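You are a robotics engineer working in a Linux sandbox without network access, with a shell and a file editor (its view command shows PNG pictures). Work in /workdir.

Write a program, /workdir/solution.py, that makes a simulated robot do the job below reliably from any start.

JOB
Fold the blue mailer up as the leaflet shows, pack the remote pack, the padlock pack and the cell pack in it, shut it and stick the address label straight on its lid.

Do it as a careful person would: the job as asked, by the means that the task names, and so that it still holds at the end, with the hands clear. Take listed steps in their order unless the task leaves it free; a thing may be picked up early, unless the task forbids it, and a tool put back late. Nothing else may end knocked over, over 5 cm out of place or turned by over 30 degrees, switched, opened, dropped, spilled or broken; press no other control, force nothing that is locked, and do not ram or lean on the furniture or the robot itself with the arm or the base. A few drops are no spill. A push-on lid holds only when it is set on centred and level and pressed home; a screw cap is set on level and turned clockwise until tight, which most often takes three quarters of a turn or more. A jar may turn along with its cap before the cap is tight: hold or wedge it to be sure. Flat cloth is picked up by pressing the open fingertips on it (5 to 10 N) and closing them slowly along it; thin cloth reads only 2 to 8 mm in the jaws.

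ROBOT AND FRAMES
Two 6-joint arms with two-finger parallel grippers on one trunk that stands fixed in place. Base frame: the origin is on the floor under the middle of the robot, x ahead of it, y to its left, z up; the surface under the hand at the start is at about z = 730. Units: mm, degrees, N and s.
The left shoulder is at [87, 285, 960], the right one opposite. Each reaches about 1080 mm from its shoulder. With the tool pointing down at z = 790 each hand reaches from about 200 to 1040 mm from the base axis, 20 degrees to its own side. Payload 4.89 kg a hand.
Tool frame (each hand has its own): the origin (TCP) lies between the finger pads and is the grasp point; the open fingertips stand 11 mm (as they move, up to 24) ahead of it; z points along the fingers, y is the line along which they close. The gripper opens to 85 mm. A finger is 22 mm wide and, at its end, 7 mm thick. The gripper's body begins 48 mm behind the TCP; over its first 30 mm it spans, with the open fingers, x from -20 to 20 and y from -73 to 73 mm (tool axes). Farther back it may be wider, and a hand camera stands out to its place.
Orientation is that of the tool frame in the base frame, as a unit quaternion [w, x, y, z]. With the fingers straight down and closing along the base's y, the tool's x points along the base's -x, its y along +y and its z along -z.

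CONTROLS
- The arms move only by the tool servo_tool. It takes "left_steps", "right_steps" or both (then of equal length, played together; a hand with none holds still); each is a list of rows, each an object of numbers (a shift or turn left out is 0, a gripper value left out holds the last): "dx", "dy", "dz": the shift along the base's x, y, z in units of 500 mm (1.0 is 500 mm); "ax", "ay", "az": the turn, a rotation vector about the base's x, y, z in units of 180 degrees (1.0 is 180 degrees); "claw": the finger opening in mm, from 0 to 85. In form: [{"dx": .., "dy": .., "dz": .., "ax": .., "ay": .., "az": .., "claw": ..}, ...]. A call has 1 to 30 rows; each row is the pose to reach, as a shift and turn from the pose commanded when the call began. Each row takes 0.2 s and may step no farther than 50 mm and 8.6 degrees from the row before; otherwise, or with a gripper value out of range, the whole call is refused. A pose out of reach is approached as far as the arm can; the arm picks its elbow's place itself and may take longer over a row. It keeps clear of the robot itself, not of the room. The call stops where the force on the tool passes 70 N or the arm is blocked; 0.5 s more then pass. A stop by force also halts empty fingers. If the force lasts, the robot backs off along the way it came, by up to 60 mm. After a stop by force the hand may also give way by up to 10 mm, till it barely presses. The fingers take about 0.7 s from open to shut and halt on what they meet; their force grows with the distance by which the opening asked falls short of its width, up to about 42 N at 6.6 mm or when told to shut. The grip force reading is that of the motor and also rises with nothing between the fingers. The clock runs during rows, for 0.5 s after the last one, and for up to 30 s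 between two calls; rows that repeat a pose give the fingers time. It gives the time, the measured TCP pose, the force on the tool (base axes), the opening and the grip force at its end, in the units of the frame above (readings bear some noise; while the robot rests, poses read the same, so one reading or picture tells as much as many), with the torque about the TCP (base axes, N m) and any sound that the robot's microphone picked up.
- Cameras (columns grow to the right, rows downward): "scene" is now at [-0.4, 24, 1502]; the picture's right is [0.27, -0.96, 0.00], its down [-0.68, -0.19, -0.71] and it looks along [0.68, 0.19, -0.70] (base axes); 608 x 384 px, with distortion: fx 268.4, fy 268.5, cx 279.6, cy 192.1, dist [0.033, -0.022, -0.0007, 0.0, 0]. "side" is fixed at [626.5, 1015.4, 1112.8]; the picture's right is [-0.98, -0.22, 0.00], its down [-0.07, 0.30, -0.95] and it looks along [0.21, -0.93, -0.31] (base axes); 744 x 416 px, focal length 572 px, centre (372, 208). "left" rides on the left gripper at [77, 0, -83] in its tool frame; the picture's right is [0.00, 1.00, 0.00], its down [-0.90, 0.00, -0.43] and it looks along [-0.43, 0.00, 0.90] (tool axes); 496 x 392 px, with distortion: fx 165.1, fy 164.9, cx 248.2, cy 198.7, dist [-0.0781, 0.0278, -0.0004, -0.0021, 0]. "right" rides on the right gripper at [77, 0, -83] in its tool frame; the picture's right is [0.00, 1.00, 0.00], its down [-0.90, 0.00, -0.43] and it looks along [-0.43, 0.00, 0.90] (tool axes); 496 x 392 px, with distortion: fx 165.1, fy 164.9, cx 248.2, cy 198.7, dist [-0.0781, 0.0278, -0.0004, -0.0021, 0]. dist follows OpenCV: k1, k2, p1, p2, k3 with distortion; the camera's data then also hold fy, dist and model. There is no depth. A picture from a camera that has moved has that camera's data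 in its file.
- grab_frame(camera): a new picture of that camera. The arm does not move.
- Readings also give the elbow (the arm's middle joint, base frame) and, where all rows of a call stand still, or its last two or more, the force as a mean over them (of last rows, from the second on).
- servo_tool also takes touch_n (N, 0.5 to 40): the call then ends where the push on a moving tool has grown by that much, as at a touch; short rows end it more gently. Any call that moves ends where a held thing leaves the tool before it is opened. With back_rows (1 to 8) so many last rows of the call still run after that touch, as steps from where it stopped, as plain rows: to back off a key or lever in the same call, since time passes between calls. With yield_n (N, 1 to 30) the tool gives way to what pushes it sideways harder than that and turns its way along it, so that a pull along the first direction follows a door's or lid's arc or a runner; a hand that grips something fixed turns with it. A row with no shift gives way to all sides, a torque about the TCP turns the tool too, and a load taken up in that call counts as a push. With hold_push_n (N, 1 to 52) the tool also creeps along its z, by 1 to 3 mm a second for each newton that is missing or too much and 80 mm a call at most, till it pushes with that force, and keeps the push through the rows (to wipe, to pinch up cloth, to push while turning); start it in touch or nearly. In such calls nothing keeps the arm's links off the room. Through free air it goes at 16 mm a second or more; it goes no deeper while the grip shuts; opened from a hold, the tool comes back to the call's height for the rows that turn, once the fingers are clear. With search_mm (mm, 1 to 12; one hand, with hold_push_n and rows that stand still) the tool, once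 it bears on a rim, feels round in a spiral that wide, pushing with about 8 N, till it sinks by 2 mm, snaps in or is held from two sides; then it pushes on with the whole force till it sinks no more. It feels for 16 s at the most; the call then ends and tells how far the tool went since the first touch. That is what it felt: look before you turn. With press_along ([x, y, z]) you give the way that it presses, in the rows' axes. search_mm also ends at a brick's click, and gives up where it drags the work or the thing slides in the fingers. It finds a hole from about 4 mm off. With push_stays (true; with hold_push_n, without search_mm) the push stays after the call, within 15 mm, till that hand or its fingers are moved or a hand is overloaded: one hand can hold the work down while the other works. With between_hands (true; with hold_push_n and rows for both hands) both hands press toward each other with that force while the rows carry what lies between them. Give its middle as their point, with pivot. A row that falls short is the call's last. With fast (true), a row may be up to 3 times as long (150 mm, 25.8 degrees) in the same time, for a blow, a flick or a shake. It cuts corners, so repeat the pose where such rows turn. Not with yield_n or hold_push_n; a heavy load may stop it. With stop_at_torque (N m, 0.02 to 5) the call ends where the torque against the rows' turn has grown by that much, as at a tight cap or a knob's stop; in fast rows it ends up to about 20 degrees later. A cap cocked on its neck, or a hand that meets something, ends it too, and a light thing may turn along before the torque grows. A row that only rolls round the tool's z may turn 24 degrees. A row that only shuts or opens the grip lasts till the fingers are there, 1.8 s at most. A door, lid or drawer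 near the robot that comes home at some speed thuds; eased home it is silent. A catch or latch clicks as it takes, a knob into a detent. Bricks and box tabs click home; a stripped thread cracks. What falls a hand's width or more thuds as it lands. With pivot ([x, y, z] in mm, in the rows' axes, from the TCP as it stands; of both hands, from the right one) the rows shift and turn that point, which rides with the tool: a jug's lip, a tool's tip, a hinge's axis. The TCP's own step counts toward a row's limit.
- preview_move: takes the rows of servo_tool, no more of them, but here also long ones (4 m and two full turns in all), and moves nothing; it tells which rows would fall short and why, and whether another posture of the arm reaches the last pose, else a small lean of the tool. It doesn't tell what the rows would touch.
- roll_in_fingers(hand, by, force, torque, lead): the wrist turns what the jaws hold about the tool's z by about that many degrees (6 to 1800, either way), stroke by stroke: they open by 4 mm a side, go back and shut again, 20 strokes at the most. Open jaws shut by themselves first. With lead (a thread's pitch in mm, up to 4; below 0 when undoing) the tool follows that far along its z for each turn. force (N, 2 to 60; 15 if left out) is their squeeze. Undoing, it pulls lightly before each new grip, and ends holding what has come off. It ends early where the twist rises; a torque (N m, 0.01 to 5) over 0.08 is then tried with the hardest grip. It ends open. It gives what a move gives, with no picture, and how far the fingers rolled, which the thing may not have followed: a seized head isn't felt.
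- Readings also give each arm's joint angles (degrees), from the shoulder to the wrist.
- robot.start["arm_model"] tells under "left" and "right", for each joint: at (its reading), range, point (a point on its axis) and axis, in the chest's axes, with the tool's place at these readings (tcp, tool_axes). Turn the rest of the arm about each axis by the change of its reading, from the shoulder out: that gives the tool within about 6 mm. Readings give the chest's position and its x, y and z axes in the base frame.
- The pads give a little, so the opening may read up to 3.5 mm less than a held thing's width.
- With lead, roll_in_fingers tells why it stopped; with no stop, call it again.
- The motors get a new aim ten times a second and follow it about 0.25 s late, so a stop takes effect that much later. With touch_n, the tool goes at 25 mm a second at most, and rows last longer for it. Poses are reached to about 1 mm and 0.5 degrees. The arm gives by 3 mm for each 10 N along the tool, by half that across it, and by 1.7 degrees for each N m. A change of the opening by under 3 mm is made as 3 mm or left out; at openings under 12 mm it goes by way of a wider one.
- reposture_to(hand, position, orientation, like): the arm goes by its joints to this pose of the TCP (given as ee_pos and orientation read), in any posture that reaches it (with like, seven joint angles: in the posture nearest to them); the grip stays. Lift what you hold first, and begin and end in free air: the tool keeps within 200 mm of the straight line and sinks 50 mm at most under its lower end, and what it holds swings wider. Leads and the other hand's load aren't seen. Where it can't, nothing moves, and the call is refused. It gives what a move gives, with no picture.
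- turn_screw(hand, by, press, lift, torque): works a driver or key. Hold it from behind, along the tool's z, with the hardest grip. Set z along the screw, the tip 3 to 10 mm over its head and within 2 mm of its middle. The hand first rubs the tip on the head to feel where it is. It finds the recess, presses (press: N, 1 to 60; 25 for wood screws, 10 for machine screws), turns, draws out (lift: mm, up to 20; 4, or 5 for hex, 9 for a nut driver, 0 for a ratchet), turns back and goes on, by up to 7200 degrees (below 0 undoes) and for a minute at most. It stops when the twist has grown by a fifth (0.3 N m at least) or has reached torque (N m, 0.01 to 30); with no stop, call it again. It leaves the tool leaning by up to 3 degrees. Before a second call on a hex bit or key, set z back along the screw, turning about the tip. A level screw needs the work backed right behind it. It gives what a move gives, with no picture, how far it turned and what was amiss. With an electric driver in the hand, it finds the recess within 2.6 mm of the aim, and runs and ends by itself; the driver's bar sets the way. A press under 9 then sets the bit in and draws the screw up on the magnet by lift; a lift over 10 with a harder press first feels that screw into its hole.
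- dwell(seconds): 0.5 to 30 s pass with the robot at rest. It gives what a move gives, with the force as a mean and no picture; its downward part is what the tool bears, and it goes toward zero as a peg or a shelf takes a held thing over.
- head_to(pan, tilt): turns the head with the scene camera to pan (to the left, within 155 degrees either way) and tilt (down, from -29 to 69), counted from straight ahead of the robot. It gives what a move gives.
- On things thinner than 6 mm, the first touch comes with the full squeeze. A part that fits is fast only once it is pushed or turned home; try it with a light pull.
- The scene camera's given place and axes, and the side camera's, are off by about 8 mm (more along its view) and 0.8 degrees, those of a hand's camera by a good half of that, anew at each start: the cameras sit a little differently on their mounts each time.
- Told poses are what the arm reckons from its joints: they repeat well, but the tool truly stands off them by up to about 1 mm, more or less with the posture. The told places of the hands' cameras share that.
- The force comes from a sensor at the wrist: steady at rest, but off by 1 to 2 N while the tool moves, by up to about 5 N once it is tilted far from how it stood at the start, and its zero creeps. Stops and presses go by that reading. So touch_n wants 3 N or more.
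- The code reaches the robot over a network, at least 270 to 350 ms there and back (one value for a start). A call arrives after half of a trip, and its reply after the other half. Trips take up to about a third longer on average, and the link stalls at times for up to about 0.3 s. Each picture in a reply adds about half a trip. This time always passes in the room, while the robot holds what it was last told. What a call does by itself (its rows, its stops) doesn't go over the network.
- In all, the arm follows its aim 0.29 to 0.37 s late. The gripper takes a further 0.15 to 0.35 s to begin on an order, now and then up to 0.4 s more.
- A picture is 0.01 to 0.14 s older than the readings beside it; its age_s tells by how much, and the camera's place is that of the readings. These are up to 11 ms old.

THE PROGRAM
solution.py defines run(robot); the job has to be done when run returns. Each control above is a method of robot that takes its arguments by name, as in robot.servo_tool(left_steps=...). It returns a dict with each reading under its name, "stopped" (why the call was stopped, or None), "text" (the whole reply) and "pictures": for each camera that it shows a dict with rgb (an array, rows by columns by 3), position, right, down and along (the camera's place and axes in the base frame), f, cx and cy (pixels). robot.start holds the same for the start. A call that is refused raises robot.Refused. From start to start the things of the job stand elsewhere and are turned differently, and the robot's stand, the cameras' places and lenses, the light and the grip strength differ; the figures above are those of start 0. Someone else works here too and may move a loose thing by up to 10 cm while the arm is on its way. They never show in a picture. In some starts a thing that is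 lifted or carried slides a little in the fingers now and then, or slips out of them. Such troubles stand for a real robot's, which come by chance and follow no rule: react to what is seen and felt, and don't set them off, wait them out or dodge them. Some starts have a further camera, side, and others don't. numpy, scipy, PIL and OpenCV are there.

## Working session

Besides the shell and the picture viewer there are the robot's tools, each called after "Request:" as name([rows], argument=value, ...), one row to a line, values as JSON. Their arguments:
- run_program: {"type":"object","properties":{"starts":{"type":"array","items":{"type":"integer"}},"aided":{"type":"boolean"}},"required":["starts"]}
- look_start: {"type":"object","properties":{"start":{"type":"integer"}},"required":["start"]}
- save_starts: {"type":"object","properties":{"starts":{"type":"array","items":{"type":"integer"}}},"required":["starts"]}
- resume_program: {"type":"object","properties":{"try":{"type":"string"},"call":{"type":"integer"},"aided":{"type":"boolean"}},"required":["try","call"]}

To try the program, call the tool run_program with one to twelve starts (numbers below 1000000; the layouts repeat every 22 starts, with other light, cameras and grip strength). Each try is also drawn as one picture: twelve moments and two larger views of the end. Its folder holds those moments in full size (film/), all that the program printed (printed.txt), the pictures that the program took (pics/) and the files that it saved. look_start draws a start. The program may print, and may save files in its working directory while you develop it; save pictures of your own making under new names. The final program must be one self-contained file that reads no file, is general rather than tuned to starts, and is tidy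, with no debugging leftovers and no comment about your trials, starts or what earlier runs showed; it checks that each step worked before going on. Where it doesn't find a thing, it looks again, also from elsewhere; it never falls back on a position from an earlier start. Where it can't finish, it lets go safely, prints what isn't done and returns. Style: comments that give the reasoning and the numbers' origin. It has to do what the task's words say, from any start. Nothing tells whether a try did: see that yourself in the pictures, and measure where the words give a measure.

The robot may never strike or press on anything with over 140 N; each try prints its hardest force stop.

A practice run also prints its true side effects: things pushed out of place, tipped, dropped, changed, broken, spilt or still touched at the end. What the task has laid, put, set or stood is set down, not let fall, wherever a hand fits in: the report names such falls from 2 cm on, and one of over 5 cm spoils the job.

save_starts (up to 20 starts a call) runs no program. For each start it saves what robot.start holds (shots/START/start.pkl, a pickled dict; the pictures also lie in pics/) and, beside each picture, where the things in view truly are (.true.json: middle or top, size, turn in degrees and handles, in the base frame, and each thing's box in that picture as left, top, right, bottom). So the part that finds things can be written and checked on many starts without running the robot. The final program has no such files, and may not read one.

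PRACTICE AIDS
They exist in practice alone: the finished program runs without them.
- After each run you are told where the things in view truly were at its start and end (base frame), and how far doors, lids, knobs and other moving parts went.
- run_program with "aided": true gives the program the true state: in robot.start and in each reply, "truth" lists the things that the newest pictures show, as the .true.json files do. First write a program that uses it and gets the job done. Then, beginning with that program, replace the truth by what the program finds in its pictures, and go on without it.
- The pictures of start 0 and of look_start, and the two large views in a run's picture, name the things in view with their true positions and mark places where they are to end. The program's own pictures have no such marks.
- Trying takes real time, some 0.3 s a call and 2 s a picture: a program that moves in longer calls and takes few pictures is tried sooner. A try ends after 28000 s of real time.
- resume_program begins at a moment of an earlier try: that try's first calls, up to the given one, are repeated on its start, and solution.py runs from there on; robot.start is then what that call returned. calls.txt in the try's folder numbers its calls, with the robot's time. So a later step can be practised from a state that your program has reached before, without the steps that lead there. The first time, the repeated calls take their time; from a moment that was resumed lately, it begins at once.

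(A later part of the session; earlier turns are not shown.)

```bash
cd /workdir; cat w/lib.py w/ch.py w/ch2.py
```

```text
import re, numpy as np, time, json, pickle
from scipy.spatial.transform import Rotation as Rot
np.set_printoptions(precision=1,suppress=True,linewidth=200)
A=lambda *x: np.array(x,float)
def q2R(q): return Rot.from_quat([q[1],q[2],q[3],q[0]]).as_matrix()
def R2q(R):
    x,y,z,w=Rot.from_matrix(R).as_quat(); return [float(w),float(x),float(y),float(z)]
DOWN=np.diag([-1.,1,-1])
def rz(a): return Rot.from_euler('z',a,degrees=True).as_matrix()
def ry(a): return Rot.from_euler('y',a,degrees=True).as_matrix()
def rx(a): return Rot.from_euler('x',a,degrees=True).as_matrix()
sind=lambda a:np.sin(np.radians(a)); cosd=lambda a:np.cos(np.radians(a))
def reach(w): return 11+np.sqrt(57.5**2-(37-(85-w)/2)**2)-44
def split(R):
    z=R[:,2]; ax=np.cross((0,0,-1),z); n=np.linalg.norm(ax); t=ax/max(n,1e-9)*np.arctan2(n,-z[2])
    Y=Rot.from_rotvec(-t).as_matrix()@R@DOWN; return np.r_[t[:2],np.arctan2(Y[1,0],Y[0,0])]
def join(e): return Rot.from_rotvec((e[0],e[1],0)).as_matrix()@rz(np.degrees(e[2]))@DOWN
def turn(R0,R1):
    e0,e1=split(R0),split(R1); Q=[join(e0+(e1-e0)*f) for f in np.linspace(0,1,9)]
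    return 8*max(Rot.from_matrix(a@b.T).magnitude() for a,b in zip(Q,Q[1:]))
HS=('left','right')
SHORT={'left':'L','right':'R','front':'f','back':'b','ear':'E','wall':'','outer':'O','inner':'I','top':'T','lid':'lid','wing':'W'}
class Stop(Exception): pass
class B:
    def __init__(s,robot):
        s.r=robot; s.last=robot.start; s.n=0
        s.cmd={}; s.claw={}
        for h in HS: s.sync(h); s.claw[h]=float(np.clip(round(s.last[h+'_grip_width']),0,85))
        s.O=A(0,0,730); s.F=np.eye(3)
    def sync(s,h): s.cmd[h]=(np.array(s.last[h+'_ee_pos'],float),q2R(s.last[h+'_orientation']))
    def thing(s,n):
        for t in s.last.get('truth',[]):
            if t['name']==n: return t
    def frame(s):
        t=s.thing('blue mailer'); s.O=A(*t['centre'][:2],730); s.F=rz(t['yaw']+90)
    def T(s,p,R,w=None,at=(0,0,0)):
        "tool pose with the point `at` (from the middle of the fingertips' ends, tool axes) at p; all in the mailer frame"
        R=s.F@R; return (s.O+s.F@A(*p)-R@(A(*at)+A(0,0,reach(w or 0))),R,w)
    def tip(s,h):
        R=q2R(s.last[h+'_orientation'])
        return s.F.T@(np.array(s.last[h+'_ee_pos'])+R[:,2]*reach(min(85,max(0,s.last[h+'_grip_width'])))-s.O)
    def log(s,tag=''):
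        r=s.last; o=f"#{s.n} {tag}"; V=lambda v,d=1:'('+','.join(f'{x:.{d}f}' for x in v)+')'
        for h in HS: o+=f" {h[0].upper()}{V(s.tip(h),0)}F{V(s.F.T@np.array(r[h+'_contact_force']),0)}w{r[h+'_grip_width']:.0f}"
        if r.get('stopped'): o+=' STOP:'+str(r['stopped'])[:60]
        for l in r['text'].split('\n'):
            if any(k in l for k in('sound','heard','short','click')): o+=' |'+l[:150]
        m=s.thing('blue mailer')
        if m: o+=f" M{V(s.F.T@(np.array(m['centre'])-s.O),0)}y{m['yaw']+90:.0f} "+(f"t{m['tilt']} " if m['tilt'] else '')+' '.join(sorted(''.join(SHORT.get(x,x) for x in t['name'].split()[2:])+f"={t['now']:.0f}" for t in r['truth'] if 'now' in t and t['name'].startswith('blue') and abs(t['now'])>1.5))
        if type(s.r).__name__=='Fake': print(o.replace('-0,','0,').replace('-0)','0)')+s.r.report())
        else: open('log.txt','a').write(o.replace('-0,','0,').replace('-0)','0)')+'\n')
    def snap(s,tag,views=((150,25),),cam=None):
        if type(s.r).__name__=='Fake': s.r.snap(tag,views)
        elif cam: s.pic(cam)
    def go(s,tag='',step=45,astep=8,wait=0,left=None,right=None,**kw):
        tg={h:(v if isinstance(v,list) else [v]) for h,v in(('left',left),('right',right)) if v is not None}
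        m=max(len(v) for v in tg.values())
        for v in tg.values(): v+= [v[-1]]*(m-len(v))
        cur={h:(*s.cmd[h],s.claw[h]) for h in tg}; rows={h:[] for h in tg}
        for k in range(m):
            n=1
            for h in tg:
                p,R=tg[h][k][:2]
                n=max(n,int(np.ceil(np.linalg.norm(p-cur[h][0])/step)),int(np.ceil(np.degrees(turn(cur[h][1],R))/astep)))
            for h in tg:
                p,R,w=tg[h][k]; p0,R0,w0=cur[h]; w=w0 if w is None else w; e0,e1=split(R0),split(R)
                for j in range(1,n+1): rows[h].append((p0+(p-p0)*j/n,join(e0+(e1-e0)*j/n),w))
                cur[h]=(p,R,w)
        for h in tg: rows[h]+=[rows[h][-1]]*wait
        N=len(rows[h]); i=0
        while i<N:
            a={}
            for h in tg:
                p0,R0=s.cmd[h]; a[h+'_steps']=[]
                for p,R,w in rows[h][i:i+30]:
                    d=(p-p0)/500; v=Rot.from_matrix(R@R0.T).as_rotvec()/np.pi
                    a[h+'_steps'].append(dict(zip(('dx','dy','dz','ax','ay','az','claw'),map(float,(*d,*v,w)))))
            s.last=s.r.servo_tool(**a,**kw); s.n+=1
            if type(s.r).__name__!='Fake': open('text.txt','a').write(f'#{s.n} {tag}\n'+s.last['text']+'\n')
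            for h in tg:
                p,R,w=rows[h][min(N,i+30)-1]; s.cmd[h]=(p,R); s.claw[h]=w
                if 'hold_push_n' in kw or 'yield_n' in kw: s.sync(h)
            st=s.last['stopped']
            if st:
                for h in HS: s.sync(h)
                if 'left the tool' not in st: break
                s.log('  (left)'); i=min(N-1,i+int(re.search(r'row (\d+)',st)[1])-1)
                i=min(range(max(0,i-3),i+1),key=lambda k:sum(np.linalg.norm(rows[h][k][0]-s.cmd[h][0])+3*np.degrees(Rot.from_matrix(rows[h][k][1]@s.cmd[h][1].T).magnitude()) for h in tg)-k*1e-3)
            elif 'out of reach' in s.last['text']: break
            else: i+=30
        if 'out of reach' in s.last['text']: s.log('SHORT '+tag); raise Stop()
        if tag: s.log(tag)
        return s.last
    def resync(s):
        s.dwell(.5)
        for h in HS: s.sync(h)
    def pic(s,cam='side'):
        r=s.r.grab_frame(camera=cam); s.n+=1
        if 'truth' in r: s.last=dict(s.last,truth=r['truth'])
        return r['pictures'][cam]
    def dwell(s,t,tag=''):
        s.last=s.r.dwell(seconds=t); s.n+=1
        if tag: s.log(tag)
from lib import *
def ori(z,x):
    z=A(*z);z/=np.linalg.norm(z);x=A(*x);x-=z*(z@x);x/=np.linalg.norm(x);return np.c_[x,np.cross(z,x),z]
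MI=np.diag([1.,-1,1]); dirv=lambda a:A(cosd(a),sind(a))
class C(B):
    def S(b,s,p,R,w=None,at=(0,0,0)):
        return b.T(p,R,w,at) if s>0 else b.T(MI@A(*p),MI@R@MI,w,MI@A(*at))
    def mv(b,s,tag,way,other=None,**kw):
        a,o=HS if s>0 else HS[::-1]
        return b.go(tag,**{a:way,o:other},**kw)
    def need(b,name,s,lo,hi=999):
        t=b.thing('blue mailer '+({1:'left ',-1:'right ',0:''}[s])+name)
        if t and not lo<=t['now']<=hi: b.log('FAIL '+name); raise Stop()
    def hold(b,s,u,v,w=40,tilt=35,deep=7):
        "the hand of side -s presses, for work on side s"
        R=rx(tilt)@rz(90)@DOWN; P=lambda z:b.S(s,(u,v,z),R,w,(11,0,0))
        b.mv(-s,'',[P(90),P(9)]); b.mv(-s,'hold',P(3-deep),step=4,wait=1)
    def front(b):
        T=b.T; v=45; at=(0,7,0)
        def Q(a,r=48):
            t=np.interp(a,[0,60,100,130],[55,45,30,20])
            return T((-51.4-r*cosd(a)-1.5*sind(a),v,1.5+r*sind(a)-1.5*cosd(a)),rx(-np.interp(a,[0,90],[0,15]))@ry(-t)@rz(-90)@DOWN,0,at)
        R=ry(-55)@rz(-90)@DOWN
        b.go(left=[T((-140,v,60),R,0,at),T((-135,v,-20),R,0,at)]); b.go('under',left=Q(-20))
        b.go('front',left=[Q(x) for x in range(-20,131,10)],step=10,wait=2); b.snap('front')
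        b.go('off',left=[Q(x) for x in range(130,50,-10)]+[T((-100,v+30,90),ry(-40)@rz(-90)@DOWN,0,at)])
    def ear(b,s,k,e=30):
        "k=-1 front, +1 back"
        R=ori((0,-cosd(e),-sind(e)),(0,0,1)); W=56; hh=38   # tool y = -u
        def P(r,n,w=W,back=0,z=0):   # inner finger's pad corner r outward of the ear's crease, n inside the wall
            return b.S(s,(k*(51.4+8-n),89.8+r,hh+z),R,w,(11,k*(w/2+back),0))
        b.mv(s,'',[P(70,-25,back=7,z=50),P(70,-25,back=7),P(34,-20,back=7)]); b.snap('ear0')
        b.mv(s,'ear90',[P(35*cosd(a)+1.5*sind(a),35*sind(a)+10*np.sin(np.radians(min(180,a*2))),back=7*(a<85)) for a in range(0,91,15)],step=8); b.snap('ear90')
        b.mv(s,'ear130',[P(-8,34),P(-18,28),P(-24,22)],step=8); b.snap('ear130')
        b.mv(s,'ear160',[P(-26,w/2-4,w) for w in(44,30,18,10)],step=8,wait=3); b.snap('ear160')
        b.mv(s,'',[P(-26,w/2-4,w) for w in(30,56)],wait=2)
        b.mv(s,'earoff',[P(-5,30),P(60,30),P(60,30,z=60)])
    def SP(b,s,v,z,t,w=0,y=0,u=0):
        "tool leaning t outward, closing along v; the point y (tool y, outward +) of the fingertips' ends at (u,v,z)"
        return b.S(s,(u,v,z),rx(-t)@DOWN,w,(0,y,0))
    def raise_side(b,s,u=25,top=85):
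        P=lambda v,z,t,u=u:b.SP(s,v,z,t,0,-7,u)
        b.mv(s,'',[P(235,80,0),P(229,6,0)]); b.mv(s,'down',P(228,-.5,0),step=3)
        b.mv(s,'edge',P(220.5,-.5,0),step=2,wait=1)
        def E(a,r): return 93.4+r*cosd(a)+1.5*sind(a),1.0+r*sind(a)-1.5*cosd(a)
        for a0 in (0,10,20): b.mv(s,'lift',[P(*E(a,127),0) for a in np.linspace(a0,a0+10,4)[1:]],step=9,wait=1)
        b.mv(s,'drop',[P(*E(29,135),0),P(*E(20,150),20),P(240,12,45)],step=20,wait=1)
        b.need('outer wall',s,3)
        b.mv(s,'under',[P(*E(5,112),50)],step=10,wait=1)
        b.mv(s,'up',[P(*E(a,112),45,u=u) for a in range(15,top+1,5)],step=12,wait=1); b.snap('up')
        b.mv(s,'back',[P(*E(a,112),45,u=u) for a in range(top,39,-10)]+[P(*E(35,150),45)],step=25)
    def chain(b,s,o,t,i,r,w):
        p=A(93.4,1.5)+63*dirv(o)+6.6*dirv(o+t)+r*dirv(o+t+i)
        return b.SP(s,*p,90-o-t-i,w)
    def precrease(b,s,o=45,tot=120):
        K=lambda *a:b.chain(s,*a)
        b.mv(s,'',[K(o,0,0,90,50),K(o,0,0,34,50)]); b.mv(s,'pinch',K(o,0,0,34,0),wait=4); b.snap('pinch')
        for f in (.25,.5,.75,1):
            b.mv(s,f'bend{f}',[K(o+(10-o)*x,tot/2*x,tot/2*x,34,0) for x in np.linspace(f-.25,f,4)[1:]],step=10,astep=6,wait=1)
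        b.snap('bent',cam='side')
        b.mv(s,'ease',[K(10+30*x,tot/2-25*x,tot/2-25*x,34,0) for x in(.33,.67,1)],step=10,astep=6,wait=1)
        b.mv(s,'open',K(40,tot/2-25,tot/2-25,34,40),wait=3)
        b.mv(s,'free',K(40,tot/2-25,tot/2-25,85,40),wait=1); b.snap('free',cam='side')
    def roll(b,s):
        def I(o,x,r=45):
            return A(93.4,1.5)+63*dirv(o)+6.6*dirv(o+x/2)+r*dirv(o+x)+1.5*dirv(o+x-90)
        def O(o,r): return A(93.4,1.5)+r*dirv(o)+1.5*dirv(o-90)
        def two(o,x,r1,r=45):
            p=I(o,x,r); d=p-O(o,r1); return b.SP(s,*p,np.degrees(np.arctan2(d[1],-d[0])),np.linalg.norm(d),-np.linalg.norm(d)/2)
        def one(o,t,back=0,r=45,w=85): return b.SP(s,*(O(o,r)+back*dirv(90-t)),t,w,w/2)
        b.mv(s,'',[b.SP(s,190,160,30,85),one(22,60,90),one(22,60)],step=30); b.snap('r0')
        b.mv(s,'r1',[one(o,np.interp(o,[30,90],[60,52])) for o in range(30,91,10)],step=8,astep=5,wait=1); b.snap('r1',cam='side')
        b.need('outer wall',s,80)
        b.mv(s,'x90',[two(90,x,45) for x in(50,60,70,80,90)],step=5,astep=4,wait=1); b.snap('x90')
        b.mv(s,'x135',[two(90,x,z) for x,z in((100,44),(110,41),(120,37),(135,33))],step=5,astep=4,wait=1); b.snap('x135',cam='side')
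        for w in (30,24,18,14,10,0):
            b.mv(s,f'w{w}',b.SP(s,95-max(w,9.6)/2,32,0,w),wait=3)
        b.snap('shut',cam='side')
        b.mv(s,'open',b.SP(s,90.1,32,0,30),wait=3)
        b.mv(s,'away',b.SP(s,90.1,110,0,30))
    def FW(b,s,a,r=38,w=0,v=-35,lift=0,pitch=0,lean=25):
        "hand of side -s pinching the front wall, folded to a; fingertips r from the crease"
        return b.S(s,(-51.4-r*cosd(a),v,1.5+lift+r*sind(a)),ry(a-90-pitch)@rx(lean)@rz(90)@DOWN,w)
    def pinch_front(b,s):
        b.mv(-s,'',[b.FW(s,50,130,50),b.FW(s,20,110,50),b.FW(s,0,90,50),b.FW(s,0,42,50)]); b.mv(-s,'pinchf',b.FW(s,0,42,0),wait=3); b.snap('pinchf')
    def under_side(b,s,u=10,top=85):
        P=lambda v,z,t,u=u:b.SP(s,v,z,t,0,-7,u)
        def E(a,r): return 93.4+r*cosd(a)+1.5*sind(a),1.0+r*sind(a)-1.5*cosd(a)
        b.mv(s,'lifted',[P(250,90,50),P(245,13,55)],other=b.FW(s,0,42,lift=45),step=30); b.snap('lifted',cam='side')
        b.mv(s,'under',P(210,13,55))
        b.mv(s,'lower',[P(*E(12,116),55),P(*E(15,112),55)],other=[b.FW(s,0,42,lift=10),b.FW(s,0,42,lift=0)],step=15,wait=1); b.snap('lower')
        b.need('outer wall',s,3)
        b.mv(s,'up',[P(*E(a,112),50,u=u) for a in range(20,top+1,5)],step=12,wait=1); b.snap('up')
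        b.mv(s,'back',[P(*E(a,112),50,u=u) for a in range(top,39,-10)]+[P(*E(35,150),45)],step=25)
    def flat_ear(b,s,k,top=170,lift=45):
        u=k*(51.4+26)
        def P(a,r=36):
            t=np.interp(a,[0,60,100,170],[55,50,35,0])
            return b.SP(s,*(A(89.8,1.5+lift)+r*dirv(a)+1.5*dirv(a-90)),t,0,-7,u)
        b.mv(s,'',[b.SP(s,160,80,55,0,-7,u),b.SP(s,160,lift-15,55,0,-7,u),P(-20)],other=b.FW(s,0,42,lift=lift))
        b.mv(s,'ear',[P(a) for a in range(-20,top+1,10)],step=10,wait=1); b.snap('ear')
        b.mv(s,'earoff',[P(a) for a in range(top,70,-15)]+[b.SP(s,140,80+lift,45,0,-7,u)],step=20)
    def under2(b,s,u=10):
        P=lambda v,z,t,u=u:b.SP(s,v,z,t,0,-7,u)
        def E(a,r): return 93.4+r*cosd(a)+1.5*sind(a),1.0+r*sind(a)-1.5*cosd(a)
        b.mv(s,'lifted',[P(250,90,50),P(245,13,55)],other=b.FW(s,0,42,lift=45),step=30)
        b.mv(s,'under',P(205,13,55))
        b.mv(s,'lower',[P(*E(10,112),55)],other=[b.FW(s,0,42,lift=10),b.FW(s,0,42,lift=0)],step=15,wait=1)
        b.mv(-s,'front',[b.FW(s,a,42) for a in range(0,91,6)]+[b.FW(s,91,42)]); b.snap('f')
        b.mv(s,'up',[P(*E(a,112),50,u=u*(90-a)/70) for a in range(20,91,5)],step=12,wait=1); b.snap('up')
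    def roll2(b,s):
        def I(x,r=45):
            t=min(x*.85,95); return A(93.4,64.5)+6.6*dirv(90+t)+r*dirv(90+x)+1.5*dirv(x)
        def two(x,z1,r=45):
            p=I(x,r); d=p-A(94.9,z1); return b.SP(s,*p,np.degrees(np.arctan2(d[1],-d[0])),np.linalg.norm(d),-np.linalg.norm(d)/2)
        b.mv(s,'open',[b.SP(s,*I(0),52,w,-w/2-7) for w in(10,20,30,40,50,60,68)],wait=1)
        for xs in((10,20,30),(40,50)): b.mv(s,f'x{xs[-1]}',[b.SP(s,*I(x),52,68,-34-7*(x<40)) for x in xs],step=10,wait=1)
        b.mv(s,'two',[two(60,42)],wait=2); b.snap('two')
        b.mv(s,'x90',[two(x,43) for x in(70,80,90)],step=5,astep=4,wait=1); b.snap('x90')
        b.mv(s,'x135',[two(x,z) for x,z in((100,42),(110,40),(120,37),(135,33))],step=5,astep=4,wait=1); b.snap('x135',cam='side')
        for w in (30,24,18,14,10,0):
            b.mv(s,f'w{w}',b.SP(s,95-max(w,9.6)/2,32,0,w),wait=3)
        b.snap('shut',cam='side')
        b.mv(s,'open',b.SP(s,90.1,32,0,30),wait=3)
        b.mv(s,'away',b.SP(s,90.1,110,0,30))
from ch import *
def E(a,r): return 93.4+r*cosd(a)+1.5*sind(a),1.0+r*sind(a)-1.5*cosd(a)
class D(C):
    def pinch_front(b,s,a=26):
        R=ry(a-90)@rx(25)@rz(90)@DOWN; P=lambda u,z,w:b.S(s,(u,-35,z),R,w)
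        b.mv(-s,'',[P(-135,90,50),P(-132,24,50),P(-120,12,50),P(-89.2,3,50)]); b.mv(-s,'fork',[P(-89.2,3,w) for w in(35,18)],wait=2)
        b.mv(-s,'pinchf',[P(-89.2,12,18),P(-89.2,20,18),P(-89.2,20,0)],wait=3); b.snap('pinchf')
    def swing(b,s,top=102,rest=45):
        R=ori((.08,-sind(52),-cosd(52)),(0,0,1)); H=lambda z,u=140,v=68:b.S(s,(u,v,z),R,0,(-11,0,0))
        def G(a):
            r=102.8+2*sind(min(a,90)); c=a+np.interp(a,[0,70],[26,0])
            return b.S(s,(51.4-r*cosd(a)-42*cosd(c),-35,1.5+r*sind(a)+42*sind(c)),ry(c-90)@rx(25)@rz(90)@DOWN,0)
        b.mv(s,'',[H(90,100,110),H(25),H(8)]); b.mv(s,'press',H(0),step=4,wait=1); b.snap('press')
        b.mv(-s,'swing',[G(a) for a in list(range(0,top,7))+[top]],step=25,wait=1); b.snap('swing')
        b.mv(-s,'ease',[G(a) for a in list(range(top,rest,-7))+[rest]],step=25)
        b.mv(s,'',[H(20,135,80),H(50,135,185),H(90,120,200)])
        b.mv(-s,'lay',[G(a) for a in list(range(rest,0,-7))+[0]],step=25); b.snap('lay')
    def front_up(b,s,a0=28):
        b.mv(-s,'front',[b.FW(s,a,42) for a in range(a0,91,7)]+[b.FW(s,91,42)])
    def under3(b,s,u=-15):
        P=lambda v,z,t,u=u:b.SP(s,v,z,t,0,-7,u)
        b.mv(s,'lifted',[P(200,120,55),P(250,70,55),P(245,13,55)],other=[b.FW(s,80,42,lift=15),b.FW(s,65,42,lift=40),b.FW(s,60,42,lift=45)],step=30); b.snap('lifted')
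        b.mv(s,'under',P(205,13,55))
        b.mv(s,'lower',[P(*E(10,112),55)],other=[b.FW(s,70,42,lift=20),b.FW(s,80,42),b.FW(s,91,42)],step=15,wait=1)
        b.mv(s,'up',[P(*E(a,112),50,u=u*(90-a)/70) for a in range(20,91,5)],step=12,wait=1); b.snap('up')
    def roll3(b,s):
        def I(x,r=45):
            t=min(x*.85,95); return A(93.4,64.5)+6.6*dirv(90+t)+r*dirv(90+x)+1.5*dirv(x)
        def two(x,z1,r=45):
            p=I(x,r); d=p-A(94.9,z1); return b.SP(s,*p,np.degrees(np.arctan2(d[1],-d[0])),np.linalg.norm(d),-np.linalg.norm(d)/2)
        b.mv(s,'open',[b.SP(s,*I(0),52,w,-w/2-7) for w in(10,20,30,40,50,60,68)],wait=1)
        b.mv(s,'x50',[b.SP(s,*I(x),52,68,-34-7*(x<40)) for x in (10,20,30,40,50)],step=10)
        b.mv(s,'two',[two(60,42)],wait=1); b.snap('two')
        b.mv(s,'x135',[two(x,z) for x,z in((70,43),(80,43),(90,43),(100,42),(110,40),(120,37),(135,33))],step=6,astep=5,wait=1); b.snap('x135')
        b.mv(s,'down',b.SP(s,95-17,9,0,34),step=8,wait=1)
        for w in (28,22,16,10,0): b.mv(s,f'w{w}',b.SP(s,95-max(w,9.6)/2,9,0,w),wait=2)
        b.snap('shut',cam='side')
        b.mv(s,'open',b.SP(s,90.1,9,0,30),wait=2)
        b.mv(s,'away',b.SP(s,90.1,85,0,30))
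        b.mv(s,'',b.SP(s,88,72,0,0),wait=3); b.mv(s,'top',b.SP(s,88,60,0,0),step=4,wait=1); b.mv(s,'off',b.SP(s,88,85,0,0))
    def round(b,s,tag,k,a,h,v0,A1,A2,over,el=35,yw=15,base=(51.4,1.5)):
        "push a flap round; its parent stands at angle a (k=+1 back, -1 front), hinge at v0, h up the parent"
        e1=A(0,1,0); e3=A(k*cosd(a),0,sind(a)); e2=A(-k*sind(a),0,cosd(a)); O=A(k*base[0],v0,base[1])+h*e3
        d=-cosd(el)*(cosd(yw)*e1+sind(yw)*e2)-sind(el)*e3; R=ori(d,(-1,0,0))
        Q=lambda x,y,up=0:b.S(s,O+x*e1+y*e2+A(0,0,up),R,0)
        arc=lambda a0,a1:[Q(A1*cosd(t)+2,A2*sind(t)) for t in range(a0,a1,15 if a1>a0 else -15)]
        b.mv(s,'',[Q(85,-35,25),Q(A1,-32)]); b.snap(tag+'0')
        b.mv(s,tag+'90',[Q(A1+2,-15)]+arc(0,91),step=12); b.snap(tag+'90')
        b.mv(s,tag,arc(105,151)+[Q(-A1+4,15-over)],step=10,wait=1); b.snap(tag)
        b.mv(s,tag+'off',[Q(-A1+4,A2),Q(-10,A2+8),Q(40,A2+8),Q(70,A2+8,25)],step=30)
    def back_up(b,s,a0=25,top=99,r=110):
        R=ori((.12,-cosd(22),-sind(22)),(-1,0,0))
        P=lambda a,v=104:b.S(s,(51.4+r*cosd(a)+12*sind(a),v,1.5+r*sind(a)-12*cosd(a)),R,0)
        b.mv(s,'',[b.S(s,(60,170,95),R,0),P(a0+15,175),P(a0,165)]); b.mv(s,'bu0',P(a0)); b.snap('bu0')
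        for k,q in enumerate(((a0+10,66),(70,86),(90,top+1))): b.mv(s,'bu',[P(a) for a in range(*q,5)],step=15,wait=1)
        b.snap('bu')
        b.mv(s,'buoff',[P(80),P(80,175)])
    def WP(b,s,w=0,lift=0,z=32,u=-5,dv=0):
        return b.S(s,(u,90.1+dv,z+lift),ry(-15)@DOWN,w)
    def wall_pinch(b,s):
        b.mv(s,'',[b.WP(s,36,70,dv=60),b.WP(s,36,60),b.WP(s,36)]); b.mv(s,'wpinch',b.WP(s,0),wait=3)
    def wall_release(b,s):
        b.mv(s,'',b.WP(s,36),wait=2); b.mv(s,'wrel',b.WP(s,36,65))
    def front_release(b,s):
        b.mv(-s,'frel',b.FW(s,90,42,36),wait=2); b.mv(-s,'',[b.FW(s,90,100,36)])
    def under4(b,s,u=0):
        P=lambda v,z,t,u=u:b.SP(s,v,z,t,0,-7,u)
        b.mv(s,'lifted',[P(200,120,55),P(250,70,55),P(245,13,55)],other=[b.WP(-s),b.WP(-s,0,35)],step=30); b.snap('lifted')
        b.mv(s,'under',P(205,13,55))
        b.mv(s,'lower',[P(*E(10,112),55)],other=[b.WP(-s)],step=15,wait=1)
        b.mv(s,'up',[P(*E(a,112),50) for a in range(20,91,5)],step=12,wait=1); b.snap('up')
    def tuck(b,s,top=135,lean=30,v=25):
        def G(t,l=0,r=28,w=0):
            K=A(51.4-99*sind(l),v,63.9+99*cosd(l)); c=l+t
            return b.S(s,K+r*A(-sind(c),0,cosd(c)),ry(-c)@rx(-lean)@rz(-90)@DOWN,w)
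        b.mv(s,'',[G(25,0,130,50),G(0,0,95,50),G(0,0,28,50)]); b.mv(s,'tpinch',G(0),wait=3); b.snap('tp')
        L=lambda t:np.interp(t,[0,70,top],[0,0,-18])
        b.mv(s,'tuck',[G(t,L(t)) for t in list(range(0,top,7))+[top]],wait=1); b.snap('tuck')
        b.mv(s,'tease',[G(t,L(t)) for t in range(top,69,-7)]); b.mv(s,'topen',G(72,0,28,40),wait=2); b.mv(s,'toff',G(72,0,95,40))
    def lid_hold(b,s):
        R=ori((0,-sind(35),-cosd(35)),(0,0,-1)); P=lambda z,v=90.5:b.S(s,(0,v,z),R,60,(11,0,0))
        b.mv(s,'',[P(110,125),P(72)]); b.mv(s,'lhold',P(63),step=4,wait=1); b.snap('lhold')
    def shut(b,s,v=15):
        def G(l,t,ra,rb):
            d=A(-sind(l),cosd(l)); K=A(51.4,63.9)+99*d; e=A(-sind(l+t),cosd(l+t))
            a=K-ra*d+1.5*A(d[1],-d[0]); c=K+rb*e+1.5*A(e[1],-e[0]); y=a-c; w=np.linalg.norm(y); m=(a+c)/2
            return b.S(s,(m[0],v,m[1]),ry(-np.degrees(np.arctan2(y[1],y[0])))@rz(-90)@DOWN,w)
        def F(l,ra,tilt,w=85,back=0,z=0):
            d=A(-sind(l),cosd(l)); a=A(51.4,63.9)+(99-ra)*d+(1.5+back)*A(d[1],-d[0])
            return b.S(s,(a[0],v,a[1]+z),ry(-tilt)@rz(-90)@DOWN,w,(0,w/2,0))
        b.mv(s,'',[F(0,25,5,back=10,z=70),F(0,25,5,back=10)]); b.snap('s0')
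        b.mv(s,'s25',[F(l,25,5) for l in range(0,26,5)],step=12); b.snap('s25')
        b.mv(s,'s40',[G(30,72,25,48),G(36,82,27,46),G(41,92,29,44)],wait=2)
        b.mv(s,'s48',[G(44,102,30,42),G(47,109,31,40),G(50,114,32,38)],wait=2); b.snap('s50')
        b.mv(s,'s64',[G(l,114,32,38) for l in(54,58,62,64)],wait=1); b.snap('s64',cam='side')
        b.mv(s,'sopen',[F(64,32,25,w) for w in(50,60,70,80)],wait=1)
        b.mv(s,'s88',[F(l,28,np.interp(l,[64,85],[25,0]),80) for l in(68,72,76,80,84,88)],step=8,wait=1); b.snap('s88')
        b.mv(s,'s92',F(92,28,0,80),wait=1); b.mv(s,'soff',F(90,28,0,80,z=50)); b.snap('end',cam='side')
    def BW(b,s,a,r,v,el=None):
        "closed fingers' side against the outside of the back wall or lid, folded to a"
        el=np.interp(a,[60,100,140],[22,35,48]) if el is None else el
        du=np.interp(a,[40,85,105,140],[.12,-.2,-.2,.05]); roll=np.interp(a,[95,140],[0,50])
        R=ori((du,-cosd(el),-sind(el)),(-cosd(roll),0,sind(roll)))
        n=A(sind(a),0,-cosd(a)); off=1.5+11*abs(R[:,0]@n)+7*abs(R[:,1]@n)
        return b.S(s,A(51.4+r*cosd(a),v,1.5+r*sind(a))+off*n,R,0)
    def over_back(b,s,a0=25,top=139,holds=(20,)):
        P=lambda a,v=None:b.BW(s,a,np.interp(a,[80,105],[110,50]),np.interp(a,[80,105],[104,68]) if v is None else v)
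        b.mv(s,'',[P(a0+15,200),P(a0,165)]); b.mv(s,'bu0',P(a0)); b.snap('bu0')
        b.mv(s,'bu80',[P(a) for a in range(a0,81,5)],step=20); b.snap('bu80')
        b.mv(s,'bu105',[P(a) for a in range(80,106,5)],step=20); b.snap('bu105')
        for t in holds:
            b.mv(s,'over',[P(a) for a in list(range(105,top,5))+[top]],step=12); b.dwell(t,'held'); b.snap('over',cam='side')
            b.mv(s,'',[P(a) for a in range(top,104,-7)]+[b.BW(s,a,50,68,35) for a in (100,90,80,68)]); b.dwell(.5,'rest'); b.snap('rest')
        b.mv(s,'buoff',b.BW(s,68,55,175,35))
    def nudge_back(b,s,top=93,tag='nudge'):
        R=ori((-.15,-cosd(28),-sind(28)),(-1,0,0)); P=lambda a,v=79,z=0:b.S(s,(51.4+50*cosd(a)+13,v,48+z),R,0)
        b.mv(s,'',[P(90,175,35),P(62,150,10),P(62)]); b.mv(s,tag,[P(80),P(top)],step=10,wait=1); b.snap(tag)
        b.mv(s,tag+'off',[P(80),P(68),P(68,150,10),P(90,175,35)],step=25)
    def under5(b,s,u=-15):
        P=lambda v,z,t,u=u:b.SP(s,v,z,t,0,-7,u)
        b.mv(s,'lifted',[P(200,120,55),P(250,70,55),P(245,13,55)],other=[b.FW(s,70,42,lift=8),b.FW(s,50,42,lift=22),b.FW(s,42,42,lift=38)],step=30); b.snap('lifted')
        b.mv(s,'under',P(205,13,55))
        b.mv(s,'lower',[P(*E(10,112),55)],other=[b.FW(s,50,42,lift=12),b.FW(s,60,42),b.FW(s,75,42),b.FW(s,91,42)],step=15,wait=1)
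        b.mv(s,'up',[P(*E(a,112),50,u=u*(90-a)/70) for a in range(20,91,5)],step=12,wait=1); b.snap('up')
    def nudge2(b,s,a0=48,top=96,tag='nudge'):
        P=lambda a,v=104:b.BW(s,a,110,v)
        b.mv(s,'',[P(a0+25,200),P(a0,170),P(a0)]); b.mv(s,tag,[P(a) for a in range(a0,top+1,6)],step=20); b.snap(tag)
        b.mv(s,tag+'off',[P(a) for a in range(top-4,72,-2)]+[P(64),P(64,170),P(85,200)],step=25)
    def side_off(b,s):
        P=lambda v,z,t:b.SP(s,v,z,t,0,-7,0)
        b.mv(s,'sideoff',[P(*E(a,112),50) for a in range(80,29,-10)]+[P(*E(28,150),50)],step=25)
    def side_on(b,s):
        P=lambda v,z,t:b.SP(s,v,z,t,0,-7,0)
        b.mv(s,'',[P(*E(35,165),50),P(*E(22,150),50),P(*E(22,112),50)]); b.mv(s,'up',[P(*E(a,112),50) for a in range(30,91,5)],step=12,wait=1)
```

```bash
cd /workdir; cat w/ch3.py w/lay.py w/ortho.py w/mont.py w/lg w/fl; cat solution.py; cat w/t9.py w/t10.py w/t11.py
```

```text
from ch2 import *
class G(D):
    def tuck(b,s,top=138,lean=30,v=25,back=48,fwd=18):
        def G(t,l=0,r=28,w=0):
            K=A(51.4-99*sind(l),v,63.9+99*cosd(l)); c=l+t
            return b.S(s,K+r*A(-sind(c),0,cosd(c)),ry(-c)@rx(-lean)@rz(-90)@DOWN,w)
        b.mv(s,'',[G(25,0,130,50),G(0,0,95,50),G(0,0,28,50)]); b.mv(s,'tpinch',G(0),wait=3); b.snap('tp')
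        L=lambda t:np.interp(t,[0,55,top],[0,0,-back])
        b.mv(s,'tuck',[G(t,L(t)) for t in list(range(0,top,7))+[top]],wait=1); b.dwell(2); b.snap('tuck')
        b.mv(s,'tease',[G(t,l) for t,l in zip(np.linspace(top,80,8),np.linspace(-back,-15,8))]); b.mv(s,'topen',G(80,-15,28,40),wait=2); b.mv(s,'toff',G(80,-15,95,40))
    def wing(b,s,l=-16,e=28,hh=62,W=60,gap=20):
        M=ry(-l); R=M@ori((0,-cosd(e),-sind(e)),(0,0,1))
        def P(r,n,w=W,back=0,z=0):   # front finger's pad corner r outward of the crease, n ahead of the lid's middle plane
            return b.S(s,A(51.4,81.8,63.9)+M@A(-n,r,hh+z),R,w,(11,w/2+back,0))
        b.mv(s,'',[P(110,40,z=50),P(90,-30,back=7,z=30),P(85,-30,back=7),P(36,-22,back=7)]); b.snap('wing0')
        b.mv(s,'wing90',[P(37*cosd(a)+1.5*sind(a),36*sind(a)+14*np.sin(np.radians(min(180,a*2))),back=7*(a<85)) for a in range(0,91,15)],step=8); b.snap('wing90')
        b.mv(s,'wing130',[P(-8,34),P(-18,30),P(-28,28)],step=8); b.snap('wing130')
        b.mv(s,'wing150',[P(-30,w-2,w) for w in(34,26,gap)],step=8,wait=14); b.snap('wing150')
        b.mv(s,'',[P(-28,w/2+5,w) for w in(34,56)],wait=2)
        b.mv(s,'wingoff',[P(-5,34),P(70,34),P(90,34,z=60)],step=30)
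    def FP(b,s,w=0,r=40,v=40): return b.FW(-s,90,r,w,v=-v)
    def front_pinch(b,s):
        b.mv(s,'',[b.S(s,(-90,110,150),rx(-25)@rz(-90)@DOWN,30),b.FW(-s,105,85,30,v=-45,pitch=10),b.FP(s,30,72),b.FP(s,30)]); b.mv(s,'fpinch',b.FP(s),wait=3)
    def front_off(b,s):
        b.mv(s,'',b.FP(s,24),wait=2); b.mv(s,'foff',[b.FP(s,24,72),b.S(s,(-90,70,150),rx(-25)@rz(-90)@DOWN,24)])
    def lid_hold(b,s,deep=5):
        R=ry(-42)@rz(-90)@DOWN; P=lambda z,v=98.5:b.S(s,(0,v,z),R,0,(0,-7,0))
        b.mv(s,'',[P(130,150),P(100,110),P(76)]); b.mv(s,'lhold',P(66-deep),step=4,wait=1); b.snap('lhold')
    def shut(b,s,v=0,l0=-20):
        def G(l,t,rb,tilt,w=None,up=0):
            d=A(-sind(l),cosd(l)); K=A(51.4,63.9)+99*d; e=A(-sind(l+t),cosd(l+t)); n=A(d[1],-d[0]); y=dirv(tilt)
            c=K+rb*e+1.5*A(e[1],-e[0])+A(0,up); w=w or min(55,(1.5-(c-K)@n)/(y@n))
            return b.S(s,(c[0],v,c[1]),ry(-tilt)@rz(-90)@DOWN,w,(0,-w/2,0))
        def F(l,ra,tilt,w=85,back=0,z=0):
            d=A(-sind(l),cosd(l)); a=A(51.4,63.9)+(99-ra)*d+(1.5+back)*A(d[1],-d[0])
            return b.S(s,(a[0],v,a[1]+z),ry(-tilt)@rz(-90)@DOWN,w,(0,w/2,0))
        b.mv(s,'',[b.S(s,(-20,40,260),rz(-90)@DOWN,55),G(l0,80,24,0,55,40),G(l0,80,24,0,55,10)]); b.snap('s0')
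        b.mv(s,'s10',[G(l0+2,86,24,0,55,2),G(l0+6,94,25,0,55,1),G(l0+12,98,26,0,55)],step=6,wait=1); b.snap('s10')
        b.mv(s,'s20',[G(l,100,28,0,50) for l in range(-5,21,5)],step=10,wait=1); b.snap('s20')
        b.mv(s,'s50',[G(l,np.interp(l,[20,48],[100,114]),np.interp(l,[20,48],[28,38]),np.interp(l,[25,60],[0,22])) for l in range(25,51,5)],step=10,wait=1); b.snap('s50')
        def H(l,uc,zc,ra=32):
            d=A(-sind(l),cosd(l)); y=A(51.4,63.9)+(99-ra)*d+1.5*A(d[1],-d[0])-A(uc,zc); w=np.linalg.norm(y)
            return b.S(s,(uc,v,zc),ry(-np.degrees(np.arctan2(y[1],y[0])))@rz(-90)@DOWN,w,(0,-w/2,0))
        b.mv(s,'s64',[H(55,-39,79),H(60,-40,75),H(65,-42,73)],step=6,wait=1); b.snap('s64',cam='side')
        b.mv(s,'s77',[H(69,-44,72),H(73,-46,71),H(77,-49,70)],step=6,wait=1); b.snap('s77',cam='side')
        b.mv(s,'sopen',[F(77,32,15,w) for w in(45,60)],wait=1); b.snap('sopen')
        b.mv(s,'s88',[F(l,30,np.interp(l,[77,86],[15,0]),60) for l in(80,84,88)],step=8,wait=1); b.snap('s88')
        b.mv(s,'s92',F(93,30,0,60),wait=1); b.mv(s,'soff',F(90,30,0,60,z=50)); b.snap('end',cam='side')
    def ang(b,name):
        t=b.thing('blue mailer '+name); return t['now'] if t else None
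    def top_press(b,s):
        b.mv(s,'',b.SP(s,88,72,0,0),wait=3)
        for z in (60,57,54,51):
            r=b.mv(s,f'top{z}',b.SP(s,88,z,0,0),step=4,wait=1)
            if 'click' in r['text']: break
        b.mv(s,'off',b.SP(s,88,85,0,0)); return 'click' in r['text']
    def roll4(b,s):
        def I(x,r=45):
            t=min(x*.85,95); return A(93.4,64.5)+6.6*dirv(90+t)+r*dirv(90+x)+1.5*dirv(x)
        def two(x,z1,r=45):
            p=I(x,r); d=p-A(94.9,z1); return b.SP(s,*p,np.degrees(np.arctan2(d[1],-d[0])),np.linalg.norm(d),-np.linalg.norm(d)/2)
        b.mv(s,'open',[b.SP(s,*I(0),52,w,-w/2-7) for w in(10,20,30,40,50,60,68)],wait=1)
        b.mv(s,'x50',[b.SP(s,*I(x),52,68,-34-7*(x<40)) for x in (10,20,30,40,50)],step=10)
        b.mv(s,'two',[two(60,42)],wait=1)
        b.mv(s,'x135',[two(x,z) for x,z in((70,43),(80,43),(90,43),(100,42),(110,40),(120,37),(135,33))],step=6,astep=5,wait=1)
        b.mv(s,'down',b.SP(s,95-17,9,0,34),step=8,wait=1)
        for w in (26,18,10,0): b.mv(s,f'w{w}',b.SP(s,95-max(w,9.6)/2,9,0,w),wait=2)
        b.dwell(2)
        b.mv(s,'open',b.SP(s,90.1,9,0,30),wait=2)
        b.mv(s,'away',b.SP(s,90.1,85,0,30))
import json,glob,numpy as np,cv2
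sc=.42
def P(x,y): return (int((660-y)*sc),int((1130-x)*sc))
half=[(-113.4,0),(-113.4,89.8),(-109,112),(-94,136),(-54,136),(-52.5,93),(-52.5,156),(-45,224),(45,224),(52.5,156),(52.5,93),(54,136),(94,136),(109,112),(113.8,85),(160,135),(190,135),(209,82),(268,71),(274,0)]
out=np.array(half+[(u,-v) for u,v in half[::-1]])
def poly(im,pts,c,yaw,col,fill=False):
    a=np.radians(yaw);R=np.array([[np.cos(a),-np.sin(a)],[np.sin(a),np.cos(a)]]);q=np.array([P(*p) for p in np.array(pts)@R.T+c[:2]])
    (cv2.fillPoly(im,[q],col) if fill else cv2.polylines(im,[q],True,col))
ims=[]
for n in range(22):
    T={}
    for f in glob.glob(f'../shots/{n}/pics/*.true.json'):
        d=json.load(open(f)); d=d if isinstance(d,list) else d['things']
        for t in d: T[t['name']+str(t.get('centre'))]=t
    im=np.full((245,360,3),255,np.uint8); cv2.putText(im,str(n),(3,14),0,.5,(0,0,0))
    cv2.line(im,P(610,545),P(610,-200),(0,0,0))
    for y in range(-100,600,100): cv2.putText(im,str(y),(P(0,y)[0]-10,242),0,.3,(0,0,0))
    for x in range(700,1100,100): cv2.putText(im,str(x),(0,P(x,0)[1]),0,.3,(0,0,0))
    for t in T.values():
        nm=t['name']
        if nm=='blue mailer': poly(im,out,t['centre'],t['yaw']+90,(230,190,150),True)
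    for t in T.values():
        nm=t['name']
        if nm.startswith('blue'): continue
        if 'corners' in t: cv2.polylines(im,[np.array([P(*c[:2]) for c in t['corners']])],True,(0,0,255))
        elif 'size' in t and 'centre' in t:
            a,b=t['size'][0]/2,t['size'][1]/2
            if t.get('tilt',0)>45: a,b=t['size'][0]/2,t['size'][2]/2
            poly(im,[(a,b),(a,-b),(-a,-b),(-a,b)],t['centre'],t['yaw'],(0,160,0) if 'pack' in nm else (200,0,200) if 'label' in nm else (0,0,255),'pack' in nm)
    poly(im,out,(690,210),0,(120,120,120))
    ims.append(im)
ims+=[ims[0]*0]*3
cv2.imwrite('lay.png',np.vstack([np.hstack(ims[i:i+5]) for i in range(0,25,5)]))
import json,numpy as np,cv2
def load(f):
    c=json.load(open(f.replace('.png','.json'))); c['rgb']=cv2.imread(f)[:,:,::-1].copy(); return c
def proj(c,P):
    d=P-np.array(c['position']); z=d@np.array(c['along'])
    x=d@np.array(c['right'])/z; y=d@np.array(c['down'])/z
    k1,k2,p1,p2,k3=c.get('dist',[0]*5); r2=x*x+y*y; g=1+k1*r2+k2*r2*r2+k3*r2**3
    xd=x*g+2*p1*x*y+p2*(r2+2*x*x); yd=y*g+p1*(r2+2*y*y)+2*p2*x*y
    return np.stack([c['f']*xd+c['cx'],c.get('fy',c['f'])*yd+c['cy']],-1)
def ortho(c,ctr,yaw,z,ur,vr,s):
    u=np.arange(ur[1],ur[0],-1/s); v=np.arange(vr[1],vr[0],-1/s)
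    U,V=np.meshgrid(u,v,indexing='ij'); a=np.radians(yaw)
    P=np.stack([ctr[0]+U*np.cos(a)-V*np.sin(a),ctr[1]+U*np.sin(a)+V*np.cos(a),U*0+z],-1)
    p=proj(c,P).astype(np.float32)
    return cv2.remap(c['rgb'],p[...,0],p[...,1],cv2.INTER_CUBIC)
def grid(im,ur,vr,s,st=20):
    im=im.copy()
    for u in range(int(np.ceil(ur[0]/st))*st,ur[1],st):
        y=int((ur[1]-u)*s); cv2.putText(im,str(u),(0,y+4),0,.4,(255,0,0))
        for v in range(int(np.ceil(vr[0]/st))*st,vr[1],st):
            x=int((vr[1]-v)*s); cv2.circle(im,(x,y),1,(255,0,0),-1); cv2.putText(im,str(v),(x-12,12),0,.4,(255,0,0))
    return im
import sys
from PIL import Image, ImageDraw
def mont(files,out,cols=3,scale=1.0,rot=False):
    ims=[Image.open(f).convert('RGB') for f in files]
    ims=[i.resize((int(i.width*scale),int(i.height*scale)),Image.LANCZOS) for i in ims]
    if rot: ims=[i.rotate(180) for i in ims]
    w=max(i.width for i in ims);h=max(i.height for i in ims)
    W=Image.new('RGB',(w*cols,h*((len(ims)+cols-1)//cols)))
    for k,i in enumerate(ims):
        ImageDraw.Draw(i).text((3,3),files[k].split('/')[-1],fill=(255,0,0))
        W.paste(i,((k%cols)*w,(k//cols)*h))
    W.save(out)
if __name__=='__main__':
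    mont(sys.argv[4:],sys.argv[1],int(sys.argv[2]),abs(float(sys.argv[3])),float(sys.argv[3])<0)
#!/bin/bash
D=$(/workdir/w/last ${1:-1}); echo $D; sed -E 's/the force on the tool changed.*asked[^M]*/touch /' $D/log.txt; tail -8 $D/printed.txt | cut -c1-300
#!/bin/bash
sed -E 's/ [LR][IOT]=(89|90|91)//g; s/ [LR][bf]E=(88|89|90|91)//g; s/ [bf]=(89|90|91) / /g; s/ [bf]=(89|90|91) / /g; s/[LR](outer|inner|front)wall~[LR]pad:[0-9]+//g; s/the force on the tool changed.*asked[^M]*/touch /' | cut -c1-220
import sys; sys.path.insert(0,'/workdir/w')
from ch3 import *
def run(robot):
    b=G(robot)
    try:
        L=b.thing('address label'); M=b.thing('blue mailer')
        var={873:0,854:1,851:2,858:3}[int(L['centre'][0])]
        def lab(tag):
            t=b.thing('address label')
            if t: open('log.txt','a').write(f"   {tag} label {b.F.T@(np.array(t['centre'])-b.O)} size {t['size']} yaw {t['yaw']+90} tilt {t['tilt']} z {t['foot_top_z']}\n")
        b.O=A(*L['centre'][:2],730); b.F=rz(L['yaw']+90)
        pit=35; dep=(12,12,7,12)[var]; v0=(0,0,0,30)[var]
        P=lambda u,z,w,p=pit,v=v0:b.T((u,v,z),ry(p-90)@rz(-90)@DOWN,w)
        b.go('look',left=b.T((-60,0,170),ry(-20)@DOWN,85)); b.pic('left'); lab('start')
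        b.go('pre',left=[P(-70,130,30),P(-55,92,30),P(-40,80,30)]); b.go('in',left=P(-22+dep,76.5,30),step=10,wait=1); b.pic('left')
        b.go('pinch',left=P(-22+dep,76.5,0),wait=4); b.pic('left'); lab('pinched')
        b.go('peel',left=[P(-22+dep,84,0),P(-22+dep+2,100,0),P(-22+dep,130,0)],step=6,wait=1); b.pic('left'); lab('peeled')
        b.O=A(*M['centre'][:2],733); b.F=rz(M['yaw']+90)
        free=44-dep
        b.go('over',left=[P(-10,150,0),P(22-free*cosd(pit),free*sind(pit)+25,0)],right=[b.T((0,-150,150),DOWN,85),b.T((10,-50,45),rx(25)@rz(90)@DOWN,85)]); b.pic('right'); lab('over')
        b.go('touch',left=P(22-free*cosd(pit),free*sind(pit),0),step=5,wait=1); b.pic('right'); lab('touch')
        b.go('lay',left=[P(22-free*cosd(pit)-2,13,0),P(22-free*cosd(pit)-4,8,0)],step=3,wait=1); b.pic('right'); lab('lay')
        R=rx(25)@ry(10)@rz(90)@DOWN; Q=lambda u,v,z:b.T((u,v,z),R,0,(-11,0,0))
        if var!=1:
            b.go('',right=[Q(16,-70,50),Q(16,-15,25),Q(16,-15,6)]); b.go('press',right=Q(16,-15,-3),step=4,wait=2); b.pic('right'); lab('press')
        u0=22-free*cosd(pit)-4
        b.go('open',left=b.T((u0,v0,8),ry(pit-90)@rz(-90)@DOWN,14,(0,-7,0)),wait=4); b.pic('right'); lab('open')
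        for d in (8,16,40):
            b.go(f'out{d}',left=b.T((u0-d,v0,8),ry(pit-90)@rz(-90)@DOWN,14,(0,-7,0)),step=4,wait=1); b.pic('right'); lab('out')
        b.go('up',left=b.T((-60,0,90),ry(-20)@DOWN,85),right=b.T((10,-50,45),rx(25)@rz(90)@DOWN,85)); b.pic('right'); b.pic('left'); lab('end')
    except Stop: pass
from ch2 import *; from sim import *
def erected(x=700,y=150,**kw):
    an={}
    for n in('left','right'):
        for x_ in('outer wall','wall top','inner wall'): an[f'{n} {x_}']=(90,90)
        for x_ in('front ear','back ear'): an[f'{n} {x_}']=(90,165)
    an['front wall']=(90,90); an['back wall']=(90,139); an.update(kw)
    r=Fake(x=x,y=y,angles=an); r.latch.update({k:90 for k in an if 'wall' in k}); r.run(.5); r.start=r.read(); r.reset()
    return r
if __name__=='__main__':
    r=erected(); b=D(r); b.frame(); s=-1
    V=((250,20),)
    b.snap=lambda t,cam=None:r.snap(t,V)
    b.log('start')
    b.wall_pinch(1)
    b.tuck(s)
    r.sheet()
from ch3 import *; from t9 import *
r=erected(); b=G(r); b.frame(); s=1
V=((250,20),)
b.snap=lambda t,cam=None:r.snap(t,V)
b.wall_pinch(-1); b.tuck(1); b.wing(1); b.front_pinch(1); b.wall_release(-1); b.wing(-1); b.front_off(1)
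b.snap('t')
r.sheet(); del b.snap; r.save(b,'s4.pk')
from ch3 import *; from t9 import *
r=erected(); b=G(r); r.load(b,'s4.pk')
V=((100,8),)
b.snap=lambda t,cam=None:r.snap(t,V)
b.shut(1)
r.sheet()
```

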